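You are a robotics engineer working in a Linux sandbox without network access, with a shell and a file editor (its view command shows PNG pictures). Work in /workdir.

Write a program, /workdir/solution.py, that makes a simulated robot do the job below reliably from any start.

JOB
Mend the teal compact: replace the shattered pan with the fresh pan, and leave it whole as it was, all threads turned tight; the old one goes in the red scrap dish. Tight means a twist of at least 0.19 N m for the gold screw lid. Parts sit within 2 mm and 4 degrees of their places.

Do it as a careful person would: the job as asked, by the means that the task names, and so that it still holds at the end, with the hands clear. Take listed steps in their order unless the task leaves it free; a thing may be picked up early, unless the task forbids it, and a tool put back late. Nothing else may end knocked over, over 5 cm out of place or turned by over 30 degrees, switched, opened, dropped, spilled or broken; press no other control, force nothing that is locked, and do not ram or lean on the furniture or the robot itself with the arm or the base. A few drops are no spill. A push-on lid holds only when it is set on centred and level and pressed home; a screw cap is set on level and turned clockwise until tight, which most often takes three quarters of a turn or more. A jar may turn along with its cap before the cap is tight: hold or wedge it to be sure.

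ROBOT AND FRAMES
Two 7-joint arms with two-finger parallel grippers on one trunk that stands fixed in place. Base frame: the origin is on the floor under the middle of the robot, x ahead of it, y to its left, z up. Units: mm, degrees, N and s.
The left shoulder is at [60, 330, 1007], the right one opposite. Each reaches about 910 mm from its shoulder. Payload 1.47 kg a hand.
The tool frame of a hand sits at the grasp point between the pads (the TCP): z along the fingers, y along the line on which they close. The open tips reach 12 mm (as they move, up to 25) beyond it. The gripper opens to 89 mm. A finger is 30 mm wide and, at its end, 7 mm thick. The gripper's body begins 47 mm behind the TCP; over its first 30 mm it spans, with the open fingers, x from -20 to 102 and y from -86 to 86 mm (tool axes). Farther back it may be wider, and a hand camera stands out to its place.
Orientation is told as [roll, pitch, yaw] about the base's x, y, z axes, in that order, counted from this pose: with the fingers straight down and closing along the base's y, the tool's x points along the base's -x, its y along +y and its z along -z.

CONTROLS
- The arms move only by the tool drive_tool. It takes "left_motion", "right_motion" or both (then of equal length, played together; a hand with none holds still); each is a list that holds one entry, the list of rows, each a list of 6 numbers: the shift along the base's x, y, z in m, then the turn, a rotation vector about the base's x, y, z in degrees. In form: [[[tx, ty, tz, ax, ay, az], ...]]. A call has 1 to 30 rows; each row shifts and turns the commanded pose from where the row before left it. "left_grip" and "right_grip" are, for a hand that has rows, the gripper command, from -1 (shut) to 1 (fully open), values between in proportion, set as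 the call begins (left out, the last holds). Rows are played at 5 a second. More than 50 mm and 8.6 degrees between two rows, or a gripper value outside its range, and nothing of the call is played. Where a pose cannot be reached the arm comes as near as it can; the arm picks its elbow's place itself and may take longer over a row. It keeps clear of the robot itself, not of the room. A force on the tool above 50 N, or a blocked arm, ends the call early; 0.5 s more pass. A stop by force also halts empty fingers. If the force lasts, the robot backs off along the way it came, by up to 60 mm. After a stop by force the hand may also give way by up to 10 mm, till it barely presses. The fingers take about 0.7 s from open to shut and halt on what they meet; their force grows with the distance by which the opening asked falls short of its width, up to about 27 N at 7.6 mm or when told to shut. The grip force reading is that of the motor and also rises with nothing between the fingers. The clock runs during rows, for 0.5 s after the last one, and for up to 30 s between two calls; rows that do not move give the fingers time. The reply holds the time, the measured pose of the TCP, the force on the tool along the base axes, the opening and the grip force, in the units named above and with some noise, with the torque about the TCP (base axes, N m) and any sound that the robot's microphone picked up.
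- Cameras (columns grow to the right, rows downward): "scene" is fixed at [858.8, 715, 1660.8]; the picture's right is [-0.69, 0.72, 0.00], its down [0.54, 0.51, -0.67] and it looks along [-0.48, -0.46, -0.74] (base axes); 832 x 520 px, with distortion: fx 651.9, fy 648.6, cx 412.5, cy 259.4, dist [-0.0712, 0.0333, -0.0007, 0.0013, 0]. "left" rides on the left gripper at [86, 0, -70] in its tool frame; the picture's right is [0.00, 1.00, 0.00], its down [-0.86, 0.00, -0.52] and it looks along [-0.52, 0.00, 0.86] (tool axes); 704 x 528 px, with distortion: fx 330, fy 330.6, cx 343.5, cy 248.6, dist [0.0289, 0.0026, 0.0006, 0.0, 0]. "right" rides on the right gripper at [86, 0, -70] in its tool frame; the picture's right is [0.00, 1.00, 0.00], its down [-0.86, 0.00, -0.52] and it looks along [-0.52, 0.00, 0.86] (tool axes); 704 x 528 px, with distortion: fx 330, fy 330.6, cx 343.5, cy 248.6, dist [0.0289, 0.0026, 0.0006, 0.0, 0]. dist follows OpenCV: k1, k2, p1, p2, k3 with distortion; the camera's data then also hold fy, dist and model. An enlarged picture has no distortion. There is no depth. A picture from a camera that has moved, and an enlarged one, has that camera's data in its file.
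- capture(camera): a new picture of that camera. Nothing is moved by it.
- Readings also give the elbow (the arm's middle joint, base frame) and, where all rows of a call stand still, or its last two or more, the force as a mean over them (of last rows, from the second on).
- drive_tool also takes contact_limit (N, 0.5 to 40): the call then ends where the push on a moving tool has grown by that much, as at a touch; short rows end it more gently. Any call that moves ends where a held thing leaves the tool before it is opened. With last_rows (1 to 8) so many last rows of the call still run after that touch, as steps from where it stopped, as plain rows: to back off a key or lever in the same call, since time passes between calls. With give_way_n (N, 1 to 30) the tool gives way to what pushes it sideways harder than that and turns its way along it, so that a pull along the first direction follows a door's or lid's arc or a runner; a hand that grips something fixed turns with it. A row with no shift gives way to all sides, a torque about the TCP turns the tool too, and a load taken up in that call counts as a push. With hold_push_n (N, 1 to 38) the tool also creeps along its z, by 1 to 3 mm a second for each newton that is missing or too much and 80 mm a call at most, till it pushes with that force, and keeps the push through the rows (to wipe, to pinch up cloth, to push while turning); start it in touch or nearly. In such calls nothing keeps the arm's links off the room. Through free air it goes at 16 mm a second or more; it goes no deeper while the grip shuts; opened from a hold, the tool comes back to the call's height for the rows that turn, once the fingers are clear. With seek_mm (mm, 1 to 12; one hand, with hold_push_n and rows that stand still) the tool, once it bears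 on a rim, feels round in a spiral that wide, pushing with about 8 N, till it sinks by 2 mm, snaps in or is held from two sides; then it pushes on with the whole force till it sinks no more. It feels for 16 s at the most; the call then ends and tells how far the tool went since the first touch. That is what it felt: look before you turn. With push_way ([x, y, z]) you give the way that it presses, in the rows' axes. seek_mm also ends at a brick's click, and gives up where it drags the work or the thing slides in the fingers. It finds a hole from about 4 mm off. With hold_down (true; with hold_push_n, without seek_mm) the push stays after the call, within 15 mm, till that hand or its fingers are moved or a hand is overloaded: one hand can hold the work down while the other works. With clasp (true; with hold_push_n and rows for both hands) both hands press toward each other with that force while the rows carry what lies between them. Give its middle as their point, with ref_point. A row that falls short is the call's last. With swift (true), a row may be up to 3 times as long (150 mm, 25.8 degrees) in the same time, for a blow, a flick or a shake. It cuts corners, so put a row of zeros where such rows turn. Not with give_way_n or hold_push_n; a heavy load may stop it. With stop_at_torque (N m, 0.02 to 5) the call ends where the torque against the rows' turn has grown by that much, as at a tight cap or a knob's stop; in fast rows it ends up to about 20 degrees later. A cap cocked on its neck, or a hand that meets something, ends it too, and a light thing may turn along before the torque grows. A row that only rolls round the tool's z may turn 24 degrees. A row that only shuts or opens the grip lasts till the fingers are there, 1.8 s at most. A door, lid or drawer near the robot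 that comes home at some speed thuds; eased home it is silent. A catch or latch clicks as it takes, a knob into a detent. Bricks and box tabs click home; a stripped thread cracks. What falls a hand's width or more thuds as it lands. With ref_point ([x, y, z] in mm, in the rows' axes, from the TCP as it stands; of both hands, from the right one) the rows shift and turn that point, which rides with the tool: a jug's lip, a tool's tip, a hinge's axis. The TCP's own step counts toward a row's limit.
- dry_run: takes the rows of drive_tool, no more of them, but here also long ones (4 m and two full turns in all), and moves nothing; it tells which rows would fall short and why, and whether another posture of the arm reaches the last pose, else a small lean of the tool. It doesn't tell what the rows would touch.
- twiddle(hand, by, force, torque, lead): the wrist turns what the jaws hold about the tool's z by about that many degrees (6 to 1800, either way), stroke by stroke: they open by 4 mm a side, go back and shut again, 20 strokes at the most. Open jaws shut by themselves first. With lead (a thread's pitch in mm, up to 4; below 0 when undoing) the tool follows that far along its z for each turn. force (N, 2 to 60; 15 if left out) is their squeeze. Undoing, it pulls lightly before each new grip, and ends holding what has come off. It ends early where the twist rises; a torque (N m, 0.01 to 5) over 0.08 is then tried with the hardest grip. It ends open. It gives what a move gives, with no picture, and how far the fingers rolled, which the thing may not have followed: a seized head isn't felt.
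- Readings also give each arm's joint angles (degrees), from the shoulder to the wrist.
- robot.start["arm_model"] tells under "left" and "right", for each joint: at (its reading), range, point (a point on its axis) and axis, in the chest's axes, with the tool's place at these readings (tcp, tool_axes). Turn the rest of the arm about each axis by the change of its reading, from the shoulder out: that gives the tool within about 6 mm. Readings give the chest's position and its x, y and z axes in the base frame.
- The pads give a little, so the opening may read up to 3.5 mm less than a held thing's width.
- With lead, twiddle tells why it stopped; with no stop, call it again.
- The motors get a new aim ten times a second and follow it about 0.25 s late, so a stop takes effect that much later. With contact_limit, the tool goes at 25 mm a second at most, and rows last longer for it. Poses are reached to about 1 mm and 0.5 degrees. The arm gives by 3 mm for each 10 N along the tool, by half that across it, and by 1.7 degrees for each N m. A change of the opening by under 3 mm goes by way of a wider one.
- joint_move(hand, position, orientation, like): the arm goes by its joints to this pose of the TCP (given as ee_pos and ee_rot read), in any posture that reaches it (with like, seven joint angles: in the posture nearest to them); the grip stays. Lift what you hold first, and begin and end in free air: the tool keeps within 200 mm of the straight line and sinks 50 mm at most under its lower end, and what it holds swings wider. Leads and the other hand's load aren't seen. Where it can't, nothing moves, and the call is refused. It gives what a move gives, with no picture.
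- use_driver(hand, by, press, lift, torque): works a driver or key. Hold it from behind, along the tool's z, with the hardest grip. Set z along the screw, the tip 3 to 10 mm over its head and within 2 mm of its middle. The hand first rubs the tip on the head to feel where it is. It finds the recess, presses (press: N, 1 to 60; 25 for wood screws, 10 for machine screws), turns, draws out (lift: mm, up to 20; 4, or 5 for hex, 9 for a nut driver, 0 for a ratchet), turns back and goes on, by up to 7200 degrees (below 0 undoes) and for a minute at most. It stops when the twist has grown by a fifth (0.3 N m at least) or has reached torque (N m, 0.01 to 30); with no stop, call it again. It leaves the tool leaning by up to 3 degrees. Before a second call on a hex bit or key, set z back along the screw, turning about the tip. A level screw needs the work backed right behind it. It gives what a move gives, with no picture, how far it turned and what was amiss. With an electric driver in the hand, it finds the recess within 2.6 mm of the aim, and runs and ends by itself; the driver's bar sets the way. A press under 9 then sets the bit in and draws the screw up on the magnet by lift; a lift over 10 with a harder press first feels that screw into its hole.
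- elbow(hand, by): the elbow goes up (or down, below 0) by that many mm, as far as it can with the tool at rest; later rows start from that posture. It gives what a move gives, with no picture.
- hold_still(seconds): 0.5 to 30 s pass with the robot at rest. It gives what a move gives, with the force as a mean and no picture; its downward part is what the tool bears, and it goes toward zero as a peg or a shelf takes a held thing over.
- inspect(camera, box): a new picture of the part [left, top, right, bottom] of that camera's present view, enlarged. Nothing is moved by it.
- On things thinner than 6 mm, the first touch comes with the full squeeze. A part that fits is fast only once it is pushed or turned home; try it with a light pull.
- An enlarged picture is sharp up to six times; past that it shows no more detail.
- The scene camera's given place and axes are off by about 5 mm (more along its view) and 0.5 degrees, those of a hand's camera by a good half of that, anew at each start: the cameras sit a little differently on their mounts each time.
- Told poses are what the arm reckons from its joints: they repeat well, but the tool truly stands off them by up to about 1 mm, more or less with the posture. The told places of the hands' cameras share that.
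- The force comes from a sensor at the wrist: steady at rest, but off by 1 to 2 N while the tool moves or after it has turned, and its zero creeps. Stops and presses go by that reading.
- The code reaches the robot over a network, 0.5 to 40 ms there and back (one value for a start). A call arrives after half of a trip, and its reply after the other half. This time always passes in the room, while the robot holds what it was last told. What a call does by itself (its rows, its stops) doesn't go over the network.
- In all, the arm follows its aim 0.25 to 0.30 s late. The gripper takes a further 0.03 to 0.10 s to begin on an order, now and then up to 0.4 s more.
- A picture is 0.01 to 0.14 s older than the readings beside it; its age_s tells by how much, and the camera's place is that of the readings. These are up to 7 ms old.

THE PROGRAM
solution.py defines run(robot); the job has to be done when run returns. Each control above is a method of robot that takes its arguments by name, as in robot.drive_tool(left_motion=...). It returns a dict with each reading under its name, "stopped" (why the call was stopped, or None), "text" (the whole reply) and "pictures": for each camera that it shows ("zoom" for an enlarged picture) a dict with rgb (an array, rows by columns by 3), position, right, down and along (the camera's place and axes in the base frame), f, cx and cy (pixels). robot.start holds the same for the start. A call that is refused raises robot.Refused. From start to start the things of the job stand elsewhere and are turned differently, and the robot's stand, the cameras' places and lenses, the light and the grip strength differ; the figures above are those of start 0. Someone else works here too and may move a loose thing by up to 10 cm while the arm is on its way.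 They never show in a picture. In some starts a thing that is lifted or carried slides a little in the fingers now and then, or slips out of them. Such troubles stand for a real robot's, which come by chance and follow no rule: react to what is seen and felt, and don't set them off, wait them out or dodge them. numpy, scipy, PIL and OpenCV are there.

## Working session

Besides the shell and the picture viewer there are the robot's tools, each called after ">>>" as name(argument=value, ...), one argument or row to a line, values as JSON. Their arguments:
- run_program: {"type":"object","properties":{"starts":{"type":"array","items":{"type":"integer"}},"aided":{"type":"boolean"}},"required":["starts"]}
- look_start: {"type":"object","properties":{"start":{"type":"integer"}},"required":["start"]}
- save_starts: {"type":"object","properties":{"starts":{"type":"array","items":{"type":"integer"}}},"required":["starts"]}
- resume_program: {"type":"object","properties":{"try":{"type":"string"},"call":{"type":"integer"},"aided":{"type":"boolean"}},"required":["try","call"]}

Start 0 reads:
time_s: 0.0
left_ee_pos: [311.2, 642.2, 1109.9]
left_ee_rot: [0.1, 0.0, 0.0]
left_ft_force: [0.0, 0.0, 0.0]
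left_torque: [0.0, 0.0, 0.0]
left_finger_gap: 88.9
left_gripper_force: 0.0
left_joint angles: [-58.7, -14.7, 6.4, 108.6, 1.6, 85.9, 127.3]
left_elbow: [52.8, 306.9, 1304.2]
right_ee_pos: [434.6, -159.1, 1028.3]
right_ee_rot: [-0.1, -0.1, 0.0]
right_ft_force: [0.0, 0.0, 0.0]
right_torque: [0.0, 0.0, 0.0]
right_finger_gap: 88.9
right_gripper_force: 0.0
right_joint angles: [83.0, -21.7, -50.3, 119.8, -17.2, 75.1, -140.6]
right_elbow: [91.0, -410.9, 1291.8]
chest position: [-0.1, -0.0, 1007.0]
chest axes: [[1.0, -0.0002, 0.0], [0.0002, 1.0, 0.0], [0.0, 0.0, 1.0]]
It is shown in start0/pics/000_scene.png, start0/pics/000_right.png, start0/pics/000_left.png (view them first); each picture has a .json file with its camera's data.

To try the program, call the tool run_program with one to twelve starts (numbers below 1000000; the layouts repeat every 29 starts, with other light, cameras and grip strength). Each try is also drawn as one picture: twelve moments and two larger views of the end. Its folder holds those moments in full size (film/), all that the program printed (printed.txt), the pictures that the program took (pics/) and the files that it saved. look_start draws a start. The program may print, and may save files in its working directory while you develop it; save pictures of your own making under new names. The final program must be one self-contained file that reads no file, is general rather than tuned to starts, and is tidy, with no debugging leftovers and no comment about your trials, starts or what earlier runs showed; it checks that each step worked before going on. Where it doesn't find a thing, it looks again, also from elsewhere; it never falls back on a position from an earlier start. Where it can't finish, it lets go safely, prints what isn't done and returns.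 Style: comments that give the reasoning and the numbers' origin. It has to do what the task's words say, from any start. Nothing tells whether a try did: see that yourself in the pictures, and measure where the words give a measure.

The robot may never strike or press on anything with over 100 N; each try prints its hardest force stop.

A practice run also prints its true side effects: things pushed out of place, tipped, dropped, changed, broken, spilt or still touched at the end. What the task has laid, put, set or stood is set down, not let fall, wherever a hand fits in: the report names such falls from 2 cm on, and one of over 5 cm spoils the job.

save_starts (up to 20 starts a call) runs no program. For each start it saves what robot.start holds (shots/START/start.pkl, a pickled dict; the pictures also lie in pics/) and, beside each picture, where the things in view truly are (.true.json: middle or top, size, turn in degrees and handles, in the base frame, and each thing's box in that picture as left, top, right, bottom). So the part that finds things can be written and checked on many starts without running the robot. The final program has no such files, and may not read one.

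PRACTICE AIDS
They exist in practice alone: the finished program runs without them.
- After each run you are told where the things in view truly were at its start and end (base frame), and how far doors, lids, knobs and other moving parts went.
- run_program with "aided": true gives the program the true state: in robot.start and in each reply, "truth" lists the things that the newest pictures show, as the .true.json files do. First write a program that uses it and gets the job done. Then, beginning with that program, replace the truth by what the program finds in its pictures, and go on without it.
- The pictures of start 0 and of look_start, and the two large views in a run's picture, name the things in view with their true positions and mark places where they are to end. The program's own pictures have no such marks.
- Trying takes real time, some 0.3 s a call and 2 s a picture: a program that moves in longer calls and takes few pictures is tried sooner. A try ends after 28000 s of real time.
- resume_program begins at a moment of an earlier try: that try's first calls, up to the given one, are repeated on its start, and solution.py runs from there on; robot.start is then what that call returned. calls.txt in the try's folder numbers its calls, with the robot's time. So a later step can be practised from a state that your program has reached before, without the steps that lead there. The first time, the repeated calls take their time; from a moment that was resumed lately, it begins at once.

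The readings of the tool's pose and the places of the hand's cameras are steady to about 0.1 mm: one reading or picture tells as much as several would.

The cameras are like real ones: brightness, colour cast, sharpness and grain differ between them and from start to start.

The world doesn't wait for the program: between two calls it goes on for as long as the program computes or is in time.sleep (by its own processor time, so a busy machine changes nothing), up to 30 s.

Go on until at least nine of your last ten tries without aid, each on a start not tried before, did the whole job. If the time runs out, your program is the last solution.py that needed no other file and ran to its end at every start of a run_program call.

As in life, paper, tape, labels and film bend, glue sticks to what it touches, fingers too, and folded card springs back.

```bash
cd /workdir; ls -laR . | head -50; for f in start0/pics/*.json; do echo $f; cat $f; echo; done; nproc; free -g; python3 -c "import cv2, scipy, numpy; print(cv2.__version__, scipy.__version__, numpy.__version__)"; python3 --version
```

```text
.:
total 16
drwxr-xr-x  4 agent agent 4096 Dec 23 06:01 .
drwxr-xr-x 22 root  root  4096 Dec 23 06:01 ..
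drwxr-xr-x  2 agent agent 4096 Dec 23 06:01 pics
drwxr-xr-x  3 agent agent 4096 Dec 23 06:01 start0

./pics:
total 8
drwxr-xr-x 2 agent agent 4096 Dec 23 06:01 .
drwxr-xr-x 4 agent agent 4096 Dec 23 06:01 ..

./start0:
total 12
drwxr-xr-x 3 agent agent 4096 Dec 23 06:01 .
drwxr-xr-x 4 agent agent 4096 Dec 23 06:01 ..
drwxr-xr-x 2 agent agent 4096 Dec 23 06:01 pics

./start0/pics:
total 1576
drwxr-xr-x 2 agent agent   4096 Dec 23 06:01 .
drwxr-xr-x 3 agent agent   4096 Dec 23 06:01 ..
-rw-r--r-- 1 agent agent    266 Jan  1  1970 000_left.json
-rw-r--r-- 1 agent agent 536974 Jan  1  1970 000_left.png
-rw-r--r-- 1 agent agent    268 Jan  1  1970 000_right.json
-rw-r--r-- 1 agent agent 507539 Jan  1  1970 000_right.png
-rw-r--r-- 1 agent agent    273 Jan  1  1970 000_scene.json
-rw-r--r-- 1 agent agent 541141 Jan  1  1970 000_scene.png
start0/pics/000_left.json
{"position": [224.9, 640.9, 1179.8], "right": [0.001, 1.0, 0.0013], "down": [0.8555, -0.0015, 0.5178], "along": [0.5178, 0.0006, -0.8555], "f": 330.0, "cx": 343.5, "cy": 248.6, "fy": 330.6, "dist": [0.0289, 0.0026, 0.0006, 0.0, 0], "model": "radial", "age_s": 0.035}
start0/pics/000_right.json
{"position": [348.5, -159.0, 1097.2], "right": [0.0001, 1.0, -0.0023], "down": [0.8552, 0.001, 0.5185], "along": [0.5185, -0.0021, -0.8552], "f": 330.0, "cx": 343.5, "cy": 248.6, "fy": 330.6, "dist": [0.0289, 0.0026, 0.0006, 0.0, 0], "model": "radial", "age_s": 0.055}
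start0/pics/000_scene.json
{"position": [858.8, 715.0, 1660.8], "right": [-0.6921, 0.7218, 0.0], "down": [0.5365, 0.5144, -0.669], "along": [-0.4829, -0.463, -0.7433], "f": 651.9, "cx": 412.5, "cy": 259.4, "fy": 648.6, "dist": [-0.0712, 0.0333, -0.0007, 0.0013, 0], "model": "radial", "age_s": 0.079}
2
               total        used        free      shared  buff/cache   available
Mem:               3           0           3           0           0           3
Swap:              0           0           0
4.12.0 1.16.1 2.3.5
Python 3.13.15
```

View /workdir/start0/pics/000_scene.png

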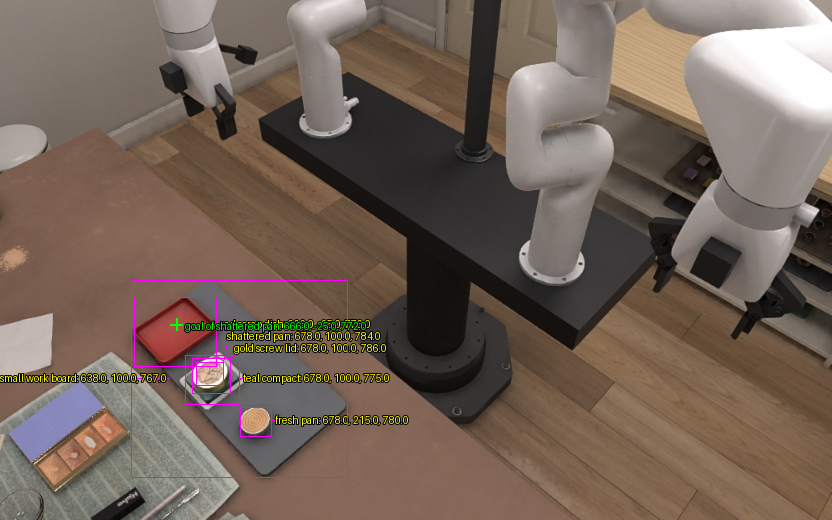

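View /workdir/start0/pics/000_right.png

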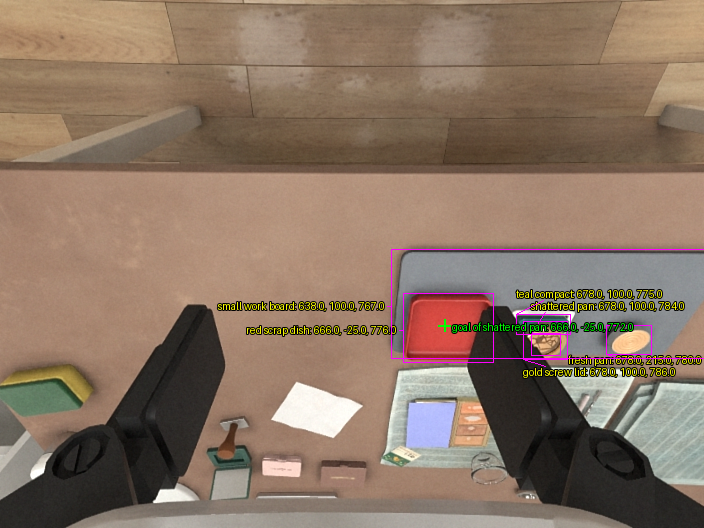

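View /workdir/start0/pics/000_left.png

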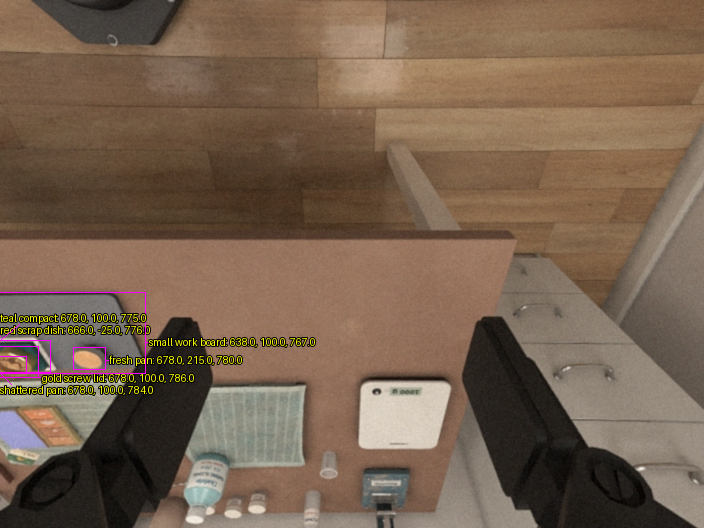

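>>> save_starts(
  starts=[0,1,2,3,4,5,6,7,8,9,10,11,12,13,14],
)

```text
shots/0: start.pkl, pics/000_scene.true.json, pics/000_right.true.json, pics/000_left.true.json
shots/1: start.pkl, pics/000_scene.true.json, pics/000_right.true.json, pics/000_left.true.json
shots/2: start.pkl, pics/000_scene.true.json, pics/000_right.true.json, pics/000_left.true.json
shots/3: start.pkl, pics/000_scene.true.json, pics/000_right.true.json, pics/000_left.true.json
shots/4: start.pkl, pics/000_scene.true.json, pics/000_right.true.json, pics/000_left.true.json
shots/5: start.pkl, pics/000_scene.true.json, pics/000_right.true.json, pics/000_left.true.json
shots/6: start.pkl, pics/000_scene.true.json, pics/000_right.true.json, pics/000_left.true.json
shots/7: start.pkl, pics/000_scene.true.json, pics/000_right.true.json, pics/000_left.true.json
shots/8: start.pkl, pics/000_scene.true.json, pics/000_right.true.json, pics/000_left.true.json
shots/9: start.pkl, pics/000_scene.true.json, pics/000_right.true.json, pics/000_left.true.json
shots/10: start.pkl, pics/000_scene.true.json, pics/000_right.true.json, pics/000_left.true.json
shots/11: start.pkl, pics/000_scene.true.json, pics/000_right.true.json, pics/000_left.true.json
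shots/12: start.pkl, pics/000_scene.true.json, pics/000_right.true.json, pics/000_left.true.json
shots/13: start.pkl, pics/000_scene.true.json, pics/000_right.true.json, pics/000_left.true.json
shots/14: start.pkl, pics/000_scene.true.json, pics/000_right.true.json, pics/000_left.true.json
```

>>> look_start(
  start=1,
)

```text
time_s: 0.0
left_ee_pos: [438.4, 149.3, 1061.3]
left_ee_rot: [0.0, 0.0, 0.0]
left_ft_force: [0.0, 0.0, 0.0]
left_torque: [0.0, 0.0, 0.0]
left_finger_gap: 88.7
left_gripper_force: 0.1
left_joint angles: [40.3, -12.0, -13.2, 113.8, -2.8, 77.9, -152.0]
left_elbow: [59.1, 345.9, 1304.0]
right_ee_pos: [434.3, -259.4, 1085.5]
right_ee_rot: [0.0, 0.0, 0.0]
right_ft_force: [0.0, 0.0, 0.0]
right_torque: [0.0, 0.0, 0.0]
right_finger_gap: 88.7
right_gripper_force: 0.1
right_joint angles: [89.9, -43.1, -53.4, 114.1, -33.4, 94.3, -137.4]
right_elbow: [101.9, -508.0, 1242.0]
chest position: [-0.1, 0.0, 1007.0]
chest axes: [[1.0, -0.0002, 0.0], [0.0002, 1.0, 0.0], [0.0, 0.0, 1.0]]
pictures: runs/002_start1/pics/000_scene.png, runs/002_start1/pics/000_right.png, runs/002_start1/pics/000_left.png
```

```bash
cd /workdir; cat shots/0/pics/000_scene.true.json; echo; cat shots/1/pics/000_scene.true.json; echo; python3 -c "
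import pickle
d=pickle.load(open('shots/0/start.pkl','rb'))
for k,v in d.items():
    if k=='pictures':
        for c,p in v.items(): print(c,{kk:(vv if kk!='rgb' else vv.shape) for kk,vv in p.items()})
    else: print(k,':',v)
"; ls shots/0/pics
```

```text
{"time_s": 0.0, "things": [{"name": "fresh pan", "centre": [678.0, 215.0, 780.0], "size": [44.0, 44.0, 10.0], "yaw": -90.0, "tilt": 0, "foot_top_z": [775.0, 785.0], "box": [240, 407, 271, 436]}, {"name": "gold screw lid", "centre": [678.0, 100.0, 786.0], "size": [57.0, 57.0, 14.0], "yaw": -90.0, "tilt": 0, "foot_top_z": [779.0, 793.0], "box": [192, 358, 230, 393]}, {"name": "shattered pan", "centre": [678.0, 100.0, 784.0], "size": [44.0, 44.0, 10.0], "yaw": -90.0, "tilt": 0, "foot_top_z": [779.0, 789.0], "box": [196, 362, 223, 385]}, {"name": "scrap dish", "top": [666.0, -25.0, 772.0], "size": [94.0, 104.0], "yaw": -90.0}, {"name": "red scrap dish", "centre": [666.0, -25.0, 776.0], "size": [100.0, 110.0, 16.0], "yaw": -90.0, "tilt": 0, "foot_top_z": [768.0, 784.0], "box": [134, 297, 216, 366]}, {"name": "small work board", "centre": [638.0, 100.0, 767.0], "size": [380.0, 170.0, 15.0], "yaw": -90.0, "tilt": 0, "foot_top_z": [760.0, 775.0], "box": [131, 280, 347, 477]}, {"name": "teal compact", "centre": [678.0, 100.0, 775.0], "size": [64.0, 64.0, 14.0], "yaw": -90.0, "tilt": 0, "foot_top_z": [768.0, 782.0], "box": [185, 355, 239, 404]}]}
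{"time_s": 0.0, "things": [{"name": "fresh pan", "centre": [678.0, 65.0, 780.0], "size": [44.0, 44.0, 10.0], "yaw": -90.0, "tilt": 0, "foot_top_z": [775.0, 785.0], "box": [495, 400, 533, 437]}, {"name": "gold screw lid", "centre": [678.0, -50.0, 786.0], "size": [57.0, 57.0, 14.0], "yaw": -90.0, "tilt": 0, "foot_top_z": [779.0, 793.0], "box": [391, 392, 440, 439]}, {"name": "shattered pan", "centre": [678.0, -50.0, 784.0], "size": [44.0, 44.0, 10.0], "yaw": -90.0, "tilt": 0, "foot_top_z": [779.0, 789.0], "box": [397, 398, 434, 428]}, {"name": "scrap dish", "top": [666.0, -175.0, 772.0], "size": [94.0, 104.0], "yaw": -90.0}, {"name": "red scrap dish", "centre": [666.0, -175.0, 776.0], "size": [100.0, 110.0, 16.0], "yaw": -90.0, "tilt": 0, "foot_top_z": [768.0, 784.0], "box": [261, 369, 356, 453]}, {"name": "small work board", "centre": [638.0, -50.0, 767.0], "size": [380.0, 170.0, 15.0], "yaw": -90.0, "tilt": 0, "foot_top_z": [760.0, 775.0], "box": [250, 342, 581, 462]}, {"name": "teal compact", "centre": [678.0, -50.0, 775.0], "size": [64.0, 64.0, 14.0], "yaw": -90.0, "tilt": 0, "foot_top_z": [768.0, 782.0], "box": [387, 396, 443, 447]}]}
stopped : None
text : time_s: 0.0
left_ee_pos: [311.2, 642.2, 1109.9]
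left_ee_rot: [0.1, 0.0, 0.0]
left_ft_force: [0.0, 0.0, 0.0]
left_torque: [0.0, 0.0, 0.0]
left_finger_gap: 88.9
left_gripper_force: 0.0
left_joint angles: [-58.7, -14.7, 6.4, 108.6, 1.6, 85.9, 127.3]
left_elbow: [52.8, 306.9, 1304.2]
right_ee_pos: [434.6, -159.1, 1028.3]
right_ee_rot: [-0.1, -0.1, 0.0]
right_ft_force: [0.0, 0.0, 0.0]
right_torque: [0.0, 0.0, 0.0]
right_finger_gap: 88.9
right_gripper_force: 0.0
right_joint angles: [83.0, -21.7, -50.3, 119.8, -17.2, 75.1, -140.6]
right_elbow: [91.0, -410.9, 1291.8]
chest position: [-0.1, -0.0, 1007.0]
chest axes: [[1.0, -0.0002, 0.0], [0.0002, 1.0, 0.0], [0.0, 0.0, 1.0]]
time_s : 0.0
left_ee_pos : [311.2, 642.2, 1109.9]
left_ee_rot : [0.1, 0.0, 0.0]
left_ft_force : [0.0, 0.0, 0.0]
left_torque : [0.0, 0.0, 0.0]
left_finger_gap : 88.9
left_gripper_force : 0.0
left_joint angles : [-58.7, -14.7, 6.4, 108.6, 1.6, 85.9, 127.3]
left_elbow : [52.8, 306.9, 1304.2]
right_ee_pos : [434.6, -159.1, 1028.3]
right_ee_rot : [-0.1, -0.1, 0.0]
right_ft_force : [0.0, 0.0, 0.0]
right_torque : [0.0, 0.0, 0.0]
right_finger_gap : 88.9
right_gripper_force : 0.0
right_joint angles : [83.0, -21.7, -50.3, 119.8, -17.2, 75.1, -140.6]
right_elbow : [91.0, -410.9, 1291.8]
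chest position : [-0.1, -0.0, 1007.0]
chest axes : [[1.0, -0.0002, 0.0], [0.0002, 1.0, 0.0], [0.0, 0.0, 1.0]]
scene {'position': array([ 858.8,  715. , 1660.8]), 'right': array([-0.6921,  0.7218,  0.    ]), 'down': array([ 0.5365,  0.5144, -0.669 ]), 'along': array([-0.4829, -0.463 , -0.7433]), 'f': 651.9, 'cx': 412.5, 'cy': 259.4, 'fy': 648.6, 'dist': array([-0.0712,  0.0333, -0.0007,  0.0013,  0.    ]), 'model': 'radial', 'age_s': 0.079, 'rgb': (520, 832, 3)}
right {'position': array([ 348.5, -159. , 1097.2]), 'right': array([ 1.0e-04,  1.0e+00, -2.3e-03]), 'down': array([0.8552, 0.001 , 0.5185]), 'along': array([ 0.5185, -0.0021, -0.8552]), 'f': 330.0, 'cx': 343.5, 'cy': 248.6, 'fy': 330.6, 'dist': array([0.0289, 0.0026, 0.0006, 0.    , 0.    ]), 'model': 'radial', 'age_s': 0.055, 'rgb': (528, 704, 3)}
left {'position': array([ 224.9,  640.9, 1179.8]), 'right': array([0.001 , 1.    , 0.0013]), 'down': array([ 0.8555, -0.0015,  0.5178]), 'along': array([ 5.178e-01,  6.000e-04, -8.555e-01]), 'f': 330.0, 'cx': 343.5, 'cy': 248.6, 'fy': 330.6, 'dist': array([0.0289, 0.0026, 0.0006, 0.    , 0.    ]), 'model': 'radial', 'age_s': 0.035, 'rgb': (528, 704, 3)}
arm_model : {'left': {'at': [-58.73, -14.66, 6.38, 108.64, 1.57, 85.85, 127.3], 'range': [[-175.0, 175.0], [-116.0, 118.0], [-175.0, 175.0], [-3.0, 181.0], [-175.0, 175.0], [-95.0, 178.0], [-175.0, 175.0]], 'point': [[60.0, 330.0, 0.0], [60.0, 330.0, 0.0], [21.5, 266.6, 283.5], [52.7, 306.7, 296.7], [264.9, 581.4, 349.6], [264.9, 581.4, 349.6], [311.1, 642.0, 252.7]], 'axis': [[0.0, 0.0, -1.0], [-0.8547, 0.5191, 0.0], [0.1314, 0.2163, -0.9674], [-0.7936, 0.6078, 0.0281], [-0.6049, -0.7931, 0.0709], [-0.7951, 0.6065, 0.0008], [-0.0002, -0.0016, 1.0]], 'slides': [False, False, False, False, False, False, False], 'tcp': [311.1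, 642.2, 103.0], 'tool_axes': [[-1.0, 0.0006, -0.0002], [0.0006, 1.0, 0.0016], [0.0002, 0.0016, -1.0]]}, 'right': {'at': [83.03, -21.67, -50.25, 119.83, -17.2, 75.11, -140.6], 'range': [[-175.0, 175.0], [-116.0, 118.0], [-175.0, 175.0], [-3.0, 181.0], [-175.0, 175.0], [-95.0, 178.0], [-175.0, 175.0]], 'point': [[60.0, -330.0, 0.0], [60.0, -330.0, 0.0], [46.9, -437.4, 272.3], [90.7, -411.3, 284.7], [375.7, -206.8, 268.1], [375.7, -206.8, 268.1], [434.5, -158.8, 171.1]], 'axis': [[0.0, 0.0, 1.0], [-0.9926, 0.1213, 0.0], [-0.0448, -0.3665, 0.9293], [-0.548, 0.7868, 0.2839], [0.7469, 0.6131, -0.2574], [-0.6349, 0.7726, -0.002], [0.0009, -0.0018, -1.0]], 'slides': [False, False, False, False, False, False, False], 'tcp': [434.7, -159.0, 21.3], 'tool_axes': [[-1.0, -0.0002, -0.0009], [-0.0002, 1.0, -0.0018], [0.0009, -0.0018, -1.0]]}}
000_left.json
000_left.png
000_left.true.json
000_right.json
000_right.png
000_right.true.json
000_scene.json
000_scene.png
000_scene.true.json
```

View /workdir/runs/002_start1/pics/000_scene.png

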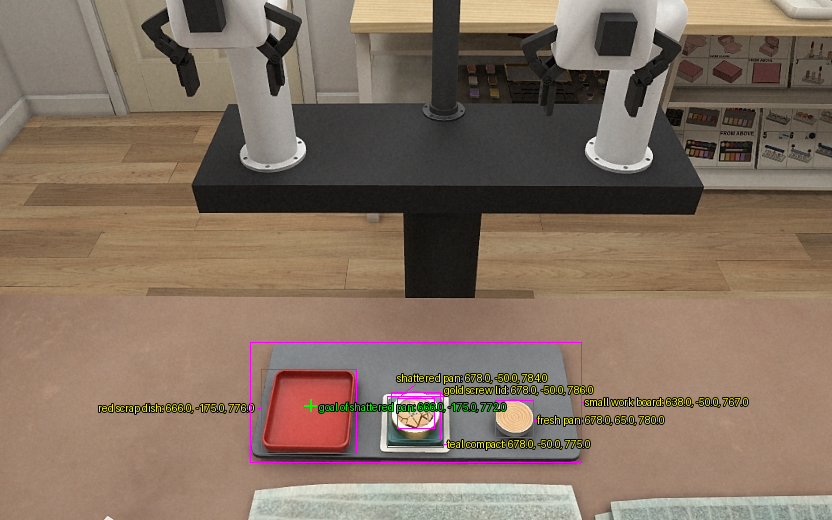

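>>> save_starts(
  starts=[15,16,17,18,19,20,21,22,23,24,25,26,27,28,29,30,31,32,33,34],
)

```text
shots/15: start.pkl, pics/000_scene.true.json, pics/000_right.true.json, pics/000_left.true.json
shots/16: start.pkl, pics/000_scene.true.json, pics/000_right.true.json, pics/000_left.true.json
shots/17: start.pkl, pics/000_scene.true.json, pics/000_right.true.json, pics/000_left.true.json
shots/18: start.pkl, pics/000_scene.true.json, pics/000_right.true.json, pics/000_left.true.json
shots/19: start.pkl, pics/000_scene.true.json, pics/000_right.true.json, pics/000_left.true.json
shots/20: start.pkl, pics/000_scene.true.json, pics/000_right.true.json, pics/000_left.true.json
shots/21: start.pkl, pics/000_scene.true.json, pics/000_right.true.json, pics/000_left.true.json
shots/22: start.pkl, pics/000_scene.true.json, pics/000_right.true.json, pics/000_left.true.json
shots/23: start.pkl, pics/000_scene.true.json, pics/000_right.true.json, pics/000_left.true.json
shots/24: start.pkl, pics/000_scene.true.json, pics/000_right.true.json, pics/000_left.true.json
shots/25: start.pkl, pics/000_scene.true.json, pics/000_right.true.json, pics/000_left.true.json
shots/26: start.pkl, pics/000_scene.true.json, pics/000_right.true.json, pics/000_left.true.json
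shots/27: start.pkl, pics/000_scene.true.json, pics/000_right.true.json, pics/000_left.true.json
shots/28: start.pkl, pics/000_scene.true.json, pics/000_right.true.json, pics/000_left.true.json
shots/29: start.pkl, pics/000_scene.true.json, pics/000_right.true.json, pics/000_left.true.json
shots/30: start.pkl, pics/000_scene.true.json, pics/000_right.true.json, pics/000_left.true.json
shots/31: start.pkl, pics/000_scene.true.json, pics/000_right.true.json, pics/000_left.true.json
shots/32: start.pkl, pics/000_scene.true.json, pics/000_right.true.json, pics/000_left.true.json
shots/33: start.pkl, pics/000_scene.true.json, pics/000_right.true.json, pics/000_left.true.json
shots/34: start.pkl, pics/000_scene.true.json, pics/000_right.true.json, pics/000_left.true.json
```

```bash
cd /workdir; cat > /tmp/tab.py <<'E'
import json,pickle,glob,os
import numpy as np
for s in range(35):
    if not os.path.exists(f'shots/{s}'): continue
    T={}
    seen={}
    for c in ['scene','left','right']:
        t=json.load(open(f'shots/{s}/pics/000_{c}.true.json'))
        seen[c]=len(t['things'])
        for th in t['things']: T[th['name']]=th
    d=pickle.load(open(f'shots/{s}/start.pkl','rb'))
    print(s,seen,'cam',d['pictures']['scene']['position'],'L',d['left_ee_pos'],d['left_ee_rot'],'R',d['right_ee_pos'],d['right_ee_rot'], d['chest position'])
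    for n,th in sorted(T.items()):
        if n=='scrap dish': continue
        print('    ',n,th.get('centre',th.get('top')),th['size'],th['yaw'])
E
python3 /tmp/tab.py
```

```text
0 {'scene': 7, 'left': 7, 'right': 7} cam [ 858.8  715.  1660.8] L [311.2, 642.2, 1109.9] [0.1, 0.0, 0.0] R [434.6, -159.1, 1028.3] [-0.1, -0.1, 0.0] [-0.1, -0.0, 1007.0]
     fresh pan [678.0, 215.0, 780.0] [44.0, 44.0, 10.0] -90.0
     gold screw lid [678.0, 100.0, 786.0] [57.0, 57.0, 14.0] -90.0
     red scrap dish [666.0, -25.0, 776.0] [100.0, 110.0, 16.0] -90.0
     shattered pan [678.0, 100.0, 784.0] [44.0, 44.0, 10.0] -90.0
     small work board [638.0, 100.0, 767.0] [380.0, 170.0, 15.0] -90.0
     teal compact [678.0, 100.0, 775.0] [64.0, 64.0, 14.0] -90.0
1 {'scene': 7, 'left': 7, 'right': 7} cam [1116.4  -44.2 1432.6] L [438.4, 149.3, 1061.3] [0.0, 0.0, 0.0] R [434.3, -259.4, 1085.5] [0.0, 0.0, 0.0] [-0.1, 0.0, 1007.0]
     fresh pan [678.0, 65.0, 780.0] [44.0, 44.0, 10.0] -90.0
     gold screw lid [678.0, -50.0, 786.0] [57.0, 57.0, 14.0] -90.0
     red scrap dish [666.0, -175.0, 776.0] [100.0, 110.0, 16.0] -90.0
     shattered pan [678.0, -50.0, 784.0] [44.0, 44.0, 10.0] -90.0
     small work board [638.0, -50.0, 767.0] [380.0, 170.0, 15.0] -90.0
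     teal compact [678.0, -50.0, 775.0] [64.0, 64.0, 14.0] -90.0
2 {'scene': 7, 'left': 7, 'right': 7} cam [1029.4 -429.6 1312.4] L [372.6, 120.0, 1084.2] [-0.1, -0.1, 0.0] R [440.9, -256.1, 1113.1] [0.0, 0.0, 0.0] [-0.0, -0.1, 1006.9]
     fresh pan [628.0, 65.0, 780.0] [44.0, 44.0, 10.0] -90.0
     gold screw lid [628.0, -50.0, 786.0] [57.0, 57.0, 14.0] -90.0
     red scrap dish [616.0, -175.0, 776.0] [100.0, 110.0, 16.0] -90.0
     shattered pan [628.0, -50.0, 784.0] [44.0, 44.0, 10.0] -90.0
     small work board [588.0, -50.0, 767.0] [380.0, 170.0, 15.0] -90.0
     teal compact [628.0, -50.0, 775.0] [64.0, 64.0, 14.0] -90.0
3 {'scene': 7, 'left': 7, 'right': 7} cam [1015.8  272.2 1449. ] L [397.5, 236.8, 1098.0] [0.0, -0.1, 0.0] R [359.7, -154.9, 1113.5] [0.0, 0.0, 0.0] [-0.0, 0.0, 1007.1]
     fresh pan [628.0, 165.0, 780.0] [44.0, 44.0, 10.0] -90.0
     gold screw lid [628.0, 50.0, 786.0] [57.0, 57.0, 14.0] -90.0
     red scrap dish [616.0, -75.0, 776.0] [100.0, 110.0, 16.0] -90.0
     shattered pan [628.0, 50.0, 784.0] [44.0, 44.0, 10.0] -90.0
     small work board [588.0, 50.0, 767.0] [380.0, 170.0, 15.0] -90.0
     teal compact [628.0, 50.0, 775.0] [64.0, 64.0, 14.0] -90.0
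4 {'scene': 7, 'left': 7, 'right': 7} cam [ 959.9 -308.9 1443.4] L [427.9, 177.0, 1054.7] [0.0, 0.0, 0.0] R [411.6, -211.8, 1058.9] [0.0, 0.0, 0.0] [-0.0, 0.1, 1006.9]
     fresh pan [628.0, 115.0, 780.0] [44.0, 44.0, 10.0] -90.0
     gold screw lid [628.0, 0.0, 786.0] [57.0, 57.0, 14.0] -90.0
     red scrap dish [616.0, -125.0, 776.0] [100.0, 110.0, 16.0] -90.0
     shattered pan [628.0, 0.0, 784.0] [44.0, 44.0, 10.0] -90.0
     small work board [588.0, 0.0, 767.0] [380.0, 170.0, 15.0] -90.0
     teal compact [628.0, 0.0, 775.0] [64.0, 64.0, 14.0] -90.0
5 {'scene': 7, 'left': 7, 'right': 7} cam [ 919.2  409.7 1414.4] L [431.9, 165.9, 1028.0] [0.0, 0.1, 0.0] R [409.7, -215.5, 1089.9] [0.0, 0.0, 0.0] [0.0, -0.0, 1007.0]
     fresh pan [678.0, 115.0, 780.0] [44.0, 44.0, 10.0] -90.0
     gold screw lid [678.0, 0.0, 786.0] [57.0, 57.0, 14.0] -90.0
     red scrap dish [666.0, -125.0, 776.0] [100.0, 110.0, 16.0] -90.0
     shattered pan [678.0, 0.0, 784.0] [44.0, 44.0, 10.0] -90.0
     small work board [638.0, 0.0, 767.0] [380.0, 170.0, 15.0] -90.0
     teal compact [678.0, 0.0, 775.0] [64.0, 64.0, 14.0] -90.0
6 {'scene': 7, 'left': 7, 'right': 7} cam [ 821.9  475.6 1527.4] L [432.4, 312.1, 1043.8] [0.0, 0.1, -0.1] R [448.7, -112.1, 1025.2] [0.0, 0.1, 0.0] [-0.3, 0.1, 1007.2]
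     fresh pan [678.0, 215.0, 780.0] [44.0, 44.0, 10.0] -90.0
     gold screw lid [678.0, 100.0, 786.0] [57.0, 57.0, 14.0] -90.0
     red scrap dish [666.0, -25.0, 776.0] [100.0, 110.0, 16.0] -90.0
     shattered pan [678.0, 100.0, 784.0] [44.0, 44.0, 10.0] -90.0
     small work board [638.0, 100.0, 767.0] [380.0, 170.0, 15.0] -90.0
     teal compact [678.0, 100.0, 775.0] [64.0, 64.0, 14.0] -90.0
7 {'scene': 6, 'left': 6, 'right': 6} cam [ 732.9  390.3 1506. ] L [372.0, 121.8, 1080.5] [0.0, 0.0, 0.0] R [393.9, -243.6, 1114.9] [0.0, -0.1, -0.1] [0.0, -0.2, 1006.9]
     fresh pan [678.0, 65.0, 780.0] [44.0, 44.0, 10.0] -90.0
     gold screw lid [678.0, -50.0, 786.0] [57.0, 57.0, 14.0] -90.0
     red scrap dish [666.0, -175.0, 776.0] [100.0, 110.0, 16.0] -90.0
     shattered pan [678.0, -50.0, 784.0] [44.0, 44.0, 10.0] -90.0
     small work board [638.0, -50.0, 767.0] [380.0, 170.0, 15.0] -90.0
8 {'scene': 7, 'left': 7, 'right': 7} cam [ 910.8  452.7 1354.9] L [358.2, 155.8, 1101.1] [0.0, 0.1, -0.1] R [413.3, -207.8, 1088.7] [0.1, 0.0, -0.1] [0.1, 0.0, 1007.1]
     fresh pan [628.0, 65.0, 780.0] [44.0, 44.0, 10.0] -90.0
     gold screw lid [628.0, -50.0, 786.0] [57.0, 57.0, 14.0] -90.0
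     red scrap dish [616.0, -175.0, 776.0] [100.0, 110.0, 16.0] -90.0
     shattered pan [628.0, -50.0, 784.0] [44.0, 44.0, 10.0] -90.0
     small work board [588.0, -50.0, 767.0] [380.0, 170.0, 15.0] -90.0
     teal compact [628.0, -50.0, 775.0] [64.0, 64.0, 14.0] -90.0
9 {'scene': 7, 'left': 7, 'right': 7} cam [ 977.5 -539.2 1734.6] L [412.3, 209.3, 1091.2] [0.0, 0.0, 0.0] R [376.4, -109.2, 1068.1] [0.0, 0.1, 0.0] [-0.2, 0.2, 1007.1]
     fresh pan [628.0, 165.0, 780.0] [44.0, 44.0, 10.0] -90.0
     gold screw lid [628.0, 50.0, 786.0] [57.0, 57.0, 14.0] -90.0
     red scrap dish [616.0, -75.0, 776.0] [100.0, 110.0, 16.0] -90.0
     shattered pan [628.0, 50.0, 784.0] [44.0, 44.0, 10.0] -90.0
     small work board [588.0, 50.0, 767.0] [380.0, 170.0, 15.0] -90.0
     teal compact [628.0, 50.0, 775.0] [64.0, 64.0, 14.0] -90.0
10 {'scene': 7, 'left': 7, 'right': 7} cam [ 835.5  332.1 1517.4] L [355.6, 163.8, 1103.8] [0.0, 0.0, 0.0] R [430.4, -169.2, 1036.1] [-0.1, 0.0, 0.1] [0.1, 0.1, 1007.0]
     fresh pan [628.0, 115.0, 780.0] [44.0, 44.0, 10.0] -90.0
     gold screw lid [628.0, 0.0, 786.0] [57.0, 57.0, 14.0] -90.0
     red scrap dish [616.0, -125.0, 776.0] [100.0, 110.0, 16.0] -90.0
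     shattered pan [628.0, 0.0, 784.0] [44.0, 44.0, 10.0] -90.0
     small work board [588.0, 0.0, 767.0] [380.0, 170.0, 15.0] -90.0
     teal compact [628.0, 0.0, 775.0] [64.0, 64.0, 14.0] -90.0
11 {'scene': 7, 'left': 7, 'right': 7} cam [ 999.8 -353.1 1428.4] L [422.4, 189.7, 1010.7] [0.1, 0.0, -0.1] R [438.2, -149.5, 1040.0] [0.0, -0.1, 0.0] [0.0, 0.0, 1006.9]
     fresh pan [678.0, 115.0, 780.0] [44.0, 44.0, 10.0] -90.0
     gold screw lid [678.0, 0.0, 786.0] [57.0, 57.0, 14.0] -90.0
     red scrap dish [666.0, -125.0, 776.0] [100.0, 110.0, 16.0] -90.0
     shattered pan [678.0, 0.0, 784.0] [44.0, 44.0, 10.0] -90.0
     small work board [638.0, 0.0, 767.0] [380.0, 170.0, 15.0] -90.0
     teal compact [678.0, 0.0, 775.0] [64.0, 64.0, 14.0] -90.0
12 {'scene': 7, 'left': 7, 'right': 7} cam [ 592.   525.2 1521.2] L [400.3, 232.0, 1108.6] [-0.1, -0.1, -0.1] R [455.8, -80.6, 1018.1] [0.0, 0.0, 0.0] [0.2, -0.1, 1007.0]
     fresh pan [678.0, 215.0, 780.0] [44.0, 44.0, 10.0] -90.0
     gold screw lid [678.0, 100.0, 786.0] [57.0, 57.0, 14.0] -90.0
     red scrap dish [666.0, -25.0, 776.0] [100.0, 110.0, 16.0] -90.0
     shattered pan [678.0, 100.0, 784.0] [44.0, 44.0, 10.0] -90.0
     small work board [638.0, 100.0, 767.0] [380.0, 170.0, 15.0] -90.0
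     teal compact [678.0, 100.0, 775.0] [64.0, 64.0, 14.0] -90.0
13 {'scene': 7, 'left': 7, 'right': 7} cam [1039.1  536.2 1623.8] L [373.2, 579.6, 1083.4] [0.0, 0.0, 0.0] R [399.4, -233.7, 1069.7] [0.2, 0.0, -0.2] [0.0, -0.1, 1007.0]
     fresh pan [678.0, 65.0, 780.0] [44.0, 44.0, 10.0] -90.0
     gold screw lid [678.0, -50.0, 786.0] [57.0, 57.0, 14.0] -90.0
     red scrap dish [666.0, -175.0, 776.0] [100.0, 110.0, 16.0] -90.0
     shattered pan [678.0, -50.0, 784.0] [44.0, 44.0, 10.0] -90.0
     small work board [638.0, -50.0, 767.0] [380.0, 170.0, 15.0] -90.0
     teal compact [678.0, -50.0, 775.0] [64.0, 64.0, 14.0] -90.0
14 {'scene': 7, 'left': 7, 'right': 7} cam [1112.3 -244.4 1340.6] L [435.0, 158.1, 1036.7] [0.0, 0.0, 0.0] R [396.8, -238.2, 1058.5] [0.0, 0.0, -0.1] [0.1, 0.1, 1007.1]
     fresh pan [628.0, 65.0, 780.0] [44.0, 44.0, 10.0] -90.0
     gold screw lid [628.0, -50.0, 786.0] [57.0, 57.0, 14.0] -90.0
     red scrap dish [616.0, -175.0, 776.0] [100.0, 110.0, 16.0] -90.0
     shattered pan [628.0, -50.0, 784.0] [44.0, 44.0, 10.0] -90.0
     small work board [588.0, -50.0, 767.0] [380.0, 170.0, 15.0] -90.0
     teal compact [628.0, -50.0, 775.0] [64.0, 64.0, 14.0] -90.0
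15 {'scene': 7, 'left': 7, 'right': 7} cam [ 388.5 -524.6 1401.4] L [428.7, 174.4, 1010.5] [0.0, 0.0, 0.0] R [434.5, -160.5, 1055.5] [0.0, 0.0, -0.1] [-0.1, 0.1, 1007.0]
     fresh pan [628.0, 165.0, 780.0] [44.0, 44.0, 10.0] -90.0
     gold screw lid [628.0, 50.0, 786.0] [57.0, 57.0, 14.0] -90.0
     red scrap dish [616.0, -75.0, 776.0] [100.0, 110.0, 16.0] -90.0
     shattered pan [628.0, 50.0, 784.0] [44.0, 44.0, 10.0] -90.0
     small work board [588.0, 50.0, 767.0] [380.0, 170.0, 15.0] -90.0
     teal compact [628.0, 50.0, 775.0] [64.0, 64.0, 14.0] -90.0
16 {'scene': 7, 'left': 7, 'right': 7} cam [1062.   479.4 1670. ] L [439.0, 680.4, 984.9] [0.0, 0.0, 0.0] R [431.0, -168.3, 1060.2] [-0.1, 0.0, -0.1] [0.0, -0.2, 1007.0]
     fresh pan [628.0, 115.0, 780.0] [44.0, 44.0, 10.0] -90.0
     gold screw lid [628.0, 0.0, 786.0] [57.0, 57.0, 14.0] -90.0
     red scrap dish [616.0, -125.0, 776.0] [100.0, 110.0, 16.0] -90.0
     shattered pan [628.0, 0.0, 784.0] [44.0, 44.0, 10.0] -90.0
     small work board [588.0, 0.0, 767.0] [380.0, 170.0, 15.0] -90.0
     teal compact [628.0, 0.0, 775.0] [64.0, 64.0, 14.0] -90.0
17 {'scene': 7, 'left': 7, 'right': 7} cam [ 985.2  138.9 1507.3] L [439.9, 145.2, 1064.6] [0.0, 0.0, 0.0] R [414.8, -205.6, 1032.4] [0.0, 0.0, 0.0] [-0.2, -0.2, 1007.0]
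     fresh pan [678.0, 115.0, 780.0] [44.0, 44.0, 10.0] -90.0
     gold screw lid [678.0, 0.0, 786.0] [57.0, 57.0, 14.0] -90.0
     red scrap dish [666.0, -125.0, 776.0] [100.0, 110.0, 16.0] -90.0
     shattered pan [678.0, 0.0, 784.0] [44.0, 44.0, 10.0] -90.0
     small work board [638.0, 0.0, 767.0] [380.0, 170.0, 15.0] -90.0
     teal compact [678.0, 0.0, 775.0] [64.0, 64.0, 14.0] -90.0
18 {'scene': 7, 'left': 7, 'right': 7} cam [ 928.4  188.7 1515.1] L [443.6, 132.5, 1058.1] [0.0, 0.0, 0.1] R [354.1, -167.1, 1114.3] [0.0, 0.0, 0.0] [0.0, -0.1, 1007.0]
     fresh pan [628.0, 65.0, 780.0] [44.0, 44.0, 10.0] -90.0
     gold screw lid [628.0, -50.0, 786.0] [57.0, 57.0, 14.0] -90.0
     red scrap dish [616.0, -175.0, 776.0] [100.0, 110.0, 16.0] -90.0
     shattered pan [628.0, -50.0, 784.0] [44.0, 44.0, 10.0] -90.0
     small work board [588.0, -50.0, 767.0] [380.0, 170.0, 15.0] -90.0
     teal compact [628.0, -50.0, 775.0] [64.0, 64.0, 14.0] -90.0
19 {'scene': 7, 'left': 7, 'right': 7} cam [1110.7  242.1 1349.6] L [418.3, 258.0, 1114.5] [0.1, 0.0, -0.1] R [439.8, -143.3, 1014.7] [0.0, 0.0, 0.0] [-0.0, -0.0, 1007.0]
     fresh pan [628.0, 165.0, 780.0] [44.0, 44.0, 10.0] -90.0
     gold screw lid [628.0, 50.0, 786.0] [57.0, 57.0, 14.0] -90.0
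     red scrap dish [616.0, -75.0, 776.0] [100.0, 110.0, 16.0] -90.0
     shattered pan [628.0, 50.0, 784.0] [44.0, 44.0, 10.0] -90.0
     small work board [588.0, 50.0, 767.0] [380.0, 170.0, 15.0] -90.0
     teal compact [628.0, 50.0, 775.0] [64.0, 64.0, 14.0] -90.0
20 {'scene': 15, 'left': 15, 'right': 15} cam [ 906.  -324.4 1529.5] L [365.5, 141.4, 1099.0] [0.0, 0.0, 0.0] R [545.9, -276.6, 1016.0] [-0.1, -0.1, -0.1] [-0.2, 0.1, 1007.0]
     copper highlighter pan [823.0, -44.0, 771.0] [49.0, 28.0, 4.0] -87.0
     fresh pan [628.0, 115.0, 780.0] [44.0, 44.0, 10.0] -90.0
     gold screw lid [628.0, 0.0, 786.0] [57.0, 57.0, 14.0] -90.0
     highlighter palette [838.0, -44.0, 770.0] [69.0, 127.0, 11.0] -87.0Traceback (most recent call last):
  File "/tmp/tab.py", line 15, in <module>
    print('    ',n,th.get('centre',th.get('top')),th['size'],th['yaw'])
                                                  ~~^^^^^^^^
KeyError: 'size'
```

```bash
cd /workdir; cat > /tmp/tab.py <<'E'
import json,pickle,glob,os
import numpy as np
for s in range(20,35):
    if not os.path.exists(f'shots/{s}'): continue
    T={}
    seen={}
    for c in ['scene','left','right']:
        t=json.load(open(f'shots/{s}/pics/000_{c}.true.json'))
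        seen[c]=len(t['things'])
        for th in t['things']: T[th['name']]=th
    d=pickle.load(open(f'shots/{s}/start.pkl','rb'))
    print(s,seen,'cam',d['pictures']['scene']['position'],'L',d['left_ee_pos'],'R',d['right_ee_pos'])
    print('    ','; '.join(f"{n} {th.get('centre',th.get('top'))} {th.get('yaw')}" for n,th in sorted(T.items()) if n not in('scrap dish','gold screw lid','shattered pan')))
E
python3 /tmp/tab.py
cat > /tmp/mont.py <<'E'
import pickle,cv2,numpy as np,json
ims=[]
for s in range(30):
    d=pickle.load(open(f'shots/{s}/start.pkl','rb'))
    im=d['pictures']['scene']['rgb'][:,:,::-1].copy()
    im=cv2.resize(im,(400,250),interpolation=cv2.INTER_AREA)
    cv2.putText(im,str(s),(5,20),0,0.7,(0,255,255),2)
    ims.append(im)
cv2.imwrite('/tmp/m.png',np.vstack([np.hstack(ims[i*5:i*5+5]) for i in range(6)]))
E
python3 /tmp/mont.py
```

```text
20 {'scene': 15, 'left': 15, 'right': 15} cam [ 906.  -324.4 1529.5] L [365.5, 141.4, 1099.0] R [545.9, -276.6, 1016.0]
     copper highlighter pan [823.0, -44.0, 771.0] -87.0; fresh pan [628.0, 115.0, 780.0] -90.0; highlighter palette [838.0, -44.0, 770.0] -87.0; palette lid [841.0, -108.0, 770.0] None; pan tamper [850.0, -445.0, 789.0] -75.0; paper towel [823.0, -305.0, 761.0] None; peach highlighter pan [792.0, -46.0, 771.0] -87.0; red scrap dish [616.0, -125.0, 776.0] -90.0; small work board [588.0, 0.0, 767.0] -90.0; sticky note [868.0, -113.0, 773.0] None; teal compact [628.0, 0.0, 775.0] -90.0
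21 {'scene': 6, 'left': 6, 'right': 6} cam [ 914.8 -419.2 1447.3] L [471.5, 251.6, 1012.6] R [360.5, -153.2, 1113.7]
     fresh pan [678.0, 115.0, 780.0] -90.0; small work board [638.0, 0.0, 767.0] -90.0; teal compact [678.0, 0.0, 775.0] -90.0
22 {'scene': 11, 'left': 11, 'right': 11} cam [ 799.1 -633.1 1296.1] L [423.5, 186.4, 1060.5] R [485.0, -284.4, 1008.4]
     fresh pan [628.0, 65.0, 780.0] -90.0; palette lid [841.0, -158.0, 770.0] None; paper towel [823.0, -355.0, 761.0] None; peach highlighter pan [792.0, -96.0, 771.0] -87.0; red scrap dish [616.0, -175.0, 776.0] -90.0; small work board [588.0, -50.0, 767.0] -90.0; sticky note [816.0, -166.0, 773.0] None; teal compact [628.0, -50.0, 775.0] -90.0
23 {'scene': 7, 'left': 7, 'right': 7} cam [1006.8  362.6 1378.6] L [438.3, 232.0, 1039.5] R [435.9, -156.0, 1050.1]
     fresh pan [628.0, 165.0, 780.0] -90.0; red scrap dish [616.0, -75.0, 776.0] -90.0; small work board [588.0, 50.0, 767.0] -90.0; teal compact [628.0, 50.0, 775.0] -90.0
24 {'scene': 7, 'left': 7, 'right': 7} cam [ 932.7 -239.1 1505. ] L [459.3, 169.3, 1067.7] R [353.0, -169.2, 1111.8]
     fresh pan [628.0, 115.0, 780.0] -90.0; red scrap dish [616.0, -125.0, 776.0] -90.0; small work board [588.0, 0.0, 767.0] -90.0; teal compact [628.0, 0.0, 775.0] -90.0
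25 {'scene': 7, 'left': 7, 'right': 7} cam [1039.2  461.8 1312. ] L [410.4, 213.8, 1084.9] R [457.3, -182.9, 1016.5]
     fresh pan [678.0, 115.0, 780.0] -90.0; red scrap dish [666.0, -125.0, 776.0] -90.0; small work board [638.0, 0.0, 767.0] -90.0; teal compact [678.0, 0.0, 775.0] -90.0
26 {'scene': 11, 'left': 11, 'right': 11} cam [ 891.6 -397.1 1396.3] L [499.0, 251.8, 1006.3] R [376.8, -106.8, 1101.3]
     face cloth [860.0, 385.0, 773.0] None; fresh pan [628.0, 165.0, 780.0] -90.0; lipstick cap [835.0, 135.0, 775.0] 86.0; makeup spatula [835.0, 185.0, 767.0] -1.0; red scrap dish [616.0, -75.0, 776.0] -90.0; silicone applicator brush [842.0, 169.0, 769.0] 0.0; small work board [588.0, 50.0, 767.0] -90.0; teal compact [628.0, 50.0, 775.0] -90.0
27 {'scene': 7, 'left': 7, 'right': 7} cam [ 928.7  310.2 1430.9] L [433.2, 162.3, 1022.4] R [448.5, -219.8, 1083.5]
     fresh pan [628.0, 115.0, 780.0] -90.0; red scrap dish [616.0, -125.0, 776.0] -90.0; small work board [588.0, 0.0, 767.0] -90.0; teal compact [628.0, 0.0, 775.0] -90.0
28 {'scene': 7, 'left': 7, 'right': 7} cam [ 751.1  487.8 1428.9] L [440.2, 141.9, 1067.6] R [424.6, -183.5, 1032.9]
     fresh pan [678.0, 115.0, 780.0] -90.0; red scrap dish [666.0, -125.0, 776.0] -90.0; small work board [638.0, 0.0, 767.0] -90.0; teal compact [678.0, 0.0, 775.0] -90.0
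29 {'scene': 7, 'left': 7, 'right': 7} cam [ 626.3  574.  1483.3] L [393.2, 242.8, 1068.8] R [456.0, -81.7, 1020.2]
     fresh pan [678.0, 215.0, 780.0] -90.0; red scrap dish [666.0, -25.0, 776.0] -90.0; small work board [638.0, 100.0, 767.0] -90.0; teal compact [678.0, 100.0, 775.0] -90.0
30 {'scene': 7, 'left': 7, 'right': 7} cam [ 828.7  394.2 1466.6] L [446.6, 121.3, 1041.8] R [433.8, -228.2, 1058.2]
     fresh pan [678.0, 65.0, 780.0] -90.0; red scrap dish [666.0, -175.0, 776.0] -90.0; small work board [638.0, -50.0, 767.0] -90.0; teal compact [678.0, -50.0, 775.0] -90.0
31 {'scene': 7, 'left': 7, 'right': 7} cam [1017.7 -436.5 1323.5] L [445.8, 121.9, 1058.8] R [403.5, -225.8, 1079.4]
     fresh pan [628.0, 65.0, 780.0] -90.0; red scrap dish [616.0, -175.0, 776.0] -90.0; small work board [588.0, -50.0, 767.0] -90.0; teal compact [628.0, -50.0, 775.0] -90.0
32 {'scene': 7, 'left': 7, 'right': 7} cam [ 965.3   32.9 1527.6] L [459.1, 249.4, 1016.0] R [434.9, -159.0, 1061.3]
     fresh pan [628.0, 165.0, 780.0] -90.0; red scrap dish [616.0, -75.0, 776.0] -90.0; small work board [588.0, 50.0, 767.0] -90.0; teal compact [628.0, 50.0, 775.0] -90.0
33 {'scene': 7, 'left': 7, 'right': 7} cam [ 838.3  307.2 1557.2] L [412.3, 210.0, 1025.4] R [429.1, -174.1, 1024.9]
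     fresh pan [628.0, 115.0, 780.0] -90.0; red scrap dish [616.0, -125.0, 776.0] -90.0; small work board [588.0, 0.0, 767.0] -90.0; teal compact [628.0, 0.0, 775.0] -90.0
34 {'scene': 7, 'left': 7, 'right': 7} cam [ 720.5 -392.1 1552.1] L [422.1, 189.5, 1009.0] R [433.0, -163.6, 1029.1]
     fresh pan [678.0, 115.0, 780.0] -90.0; red scrap dish [666.0, -125.0, 776.0] -90.0; small work board [638.0, 0.0, 767.0] -90.0; teal compact [678.0, 0.0, 775.0] -90.0
```

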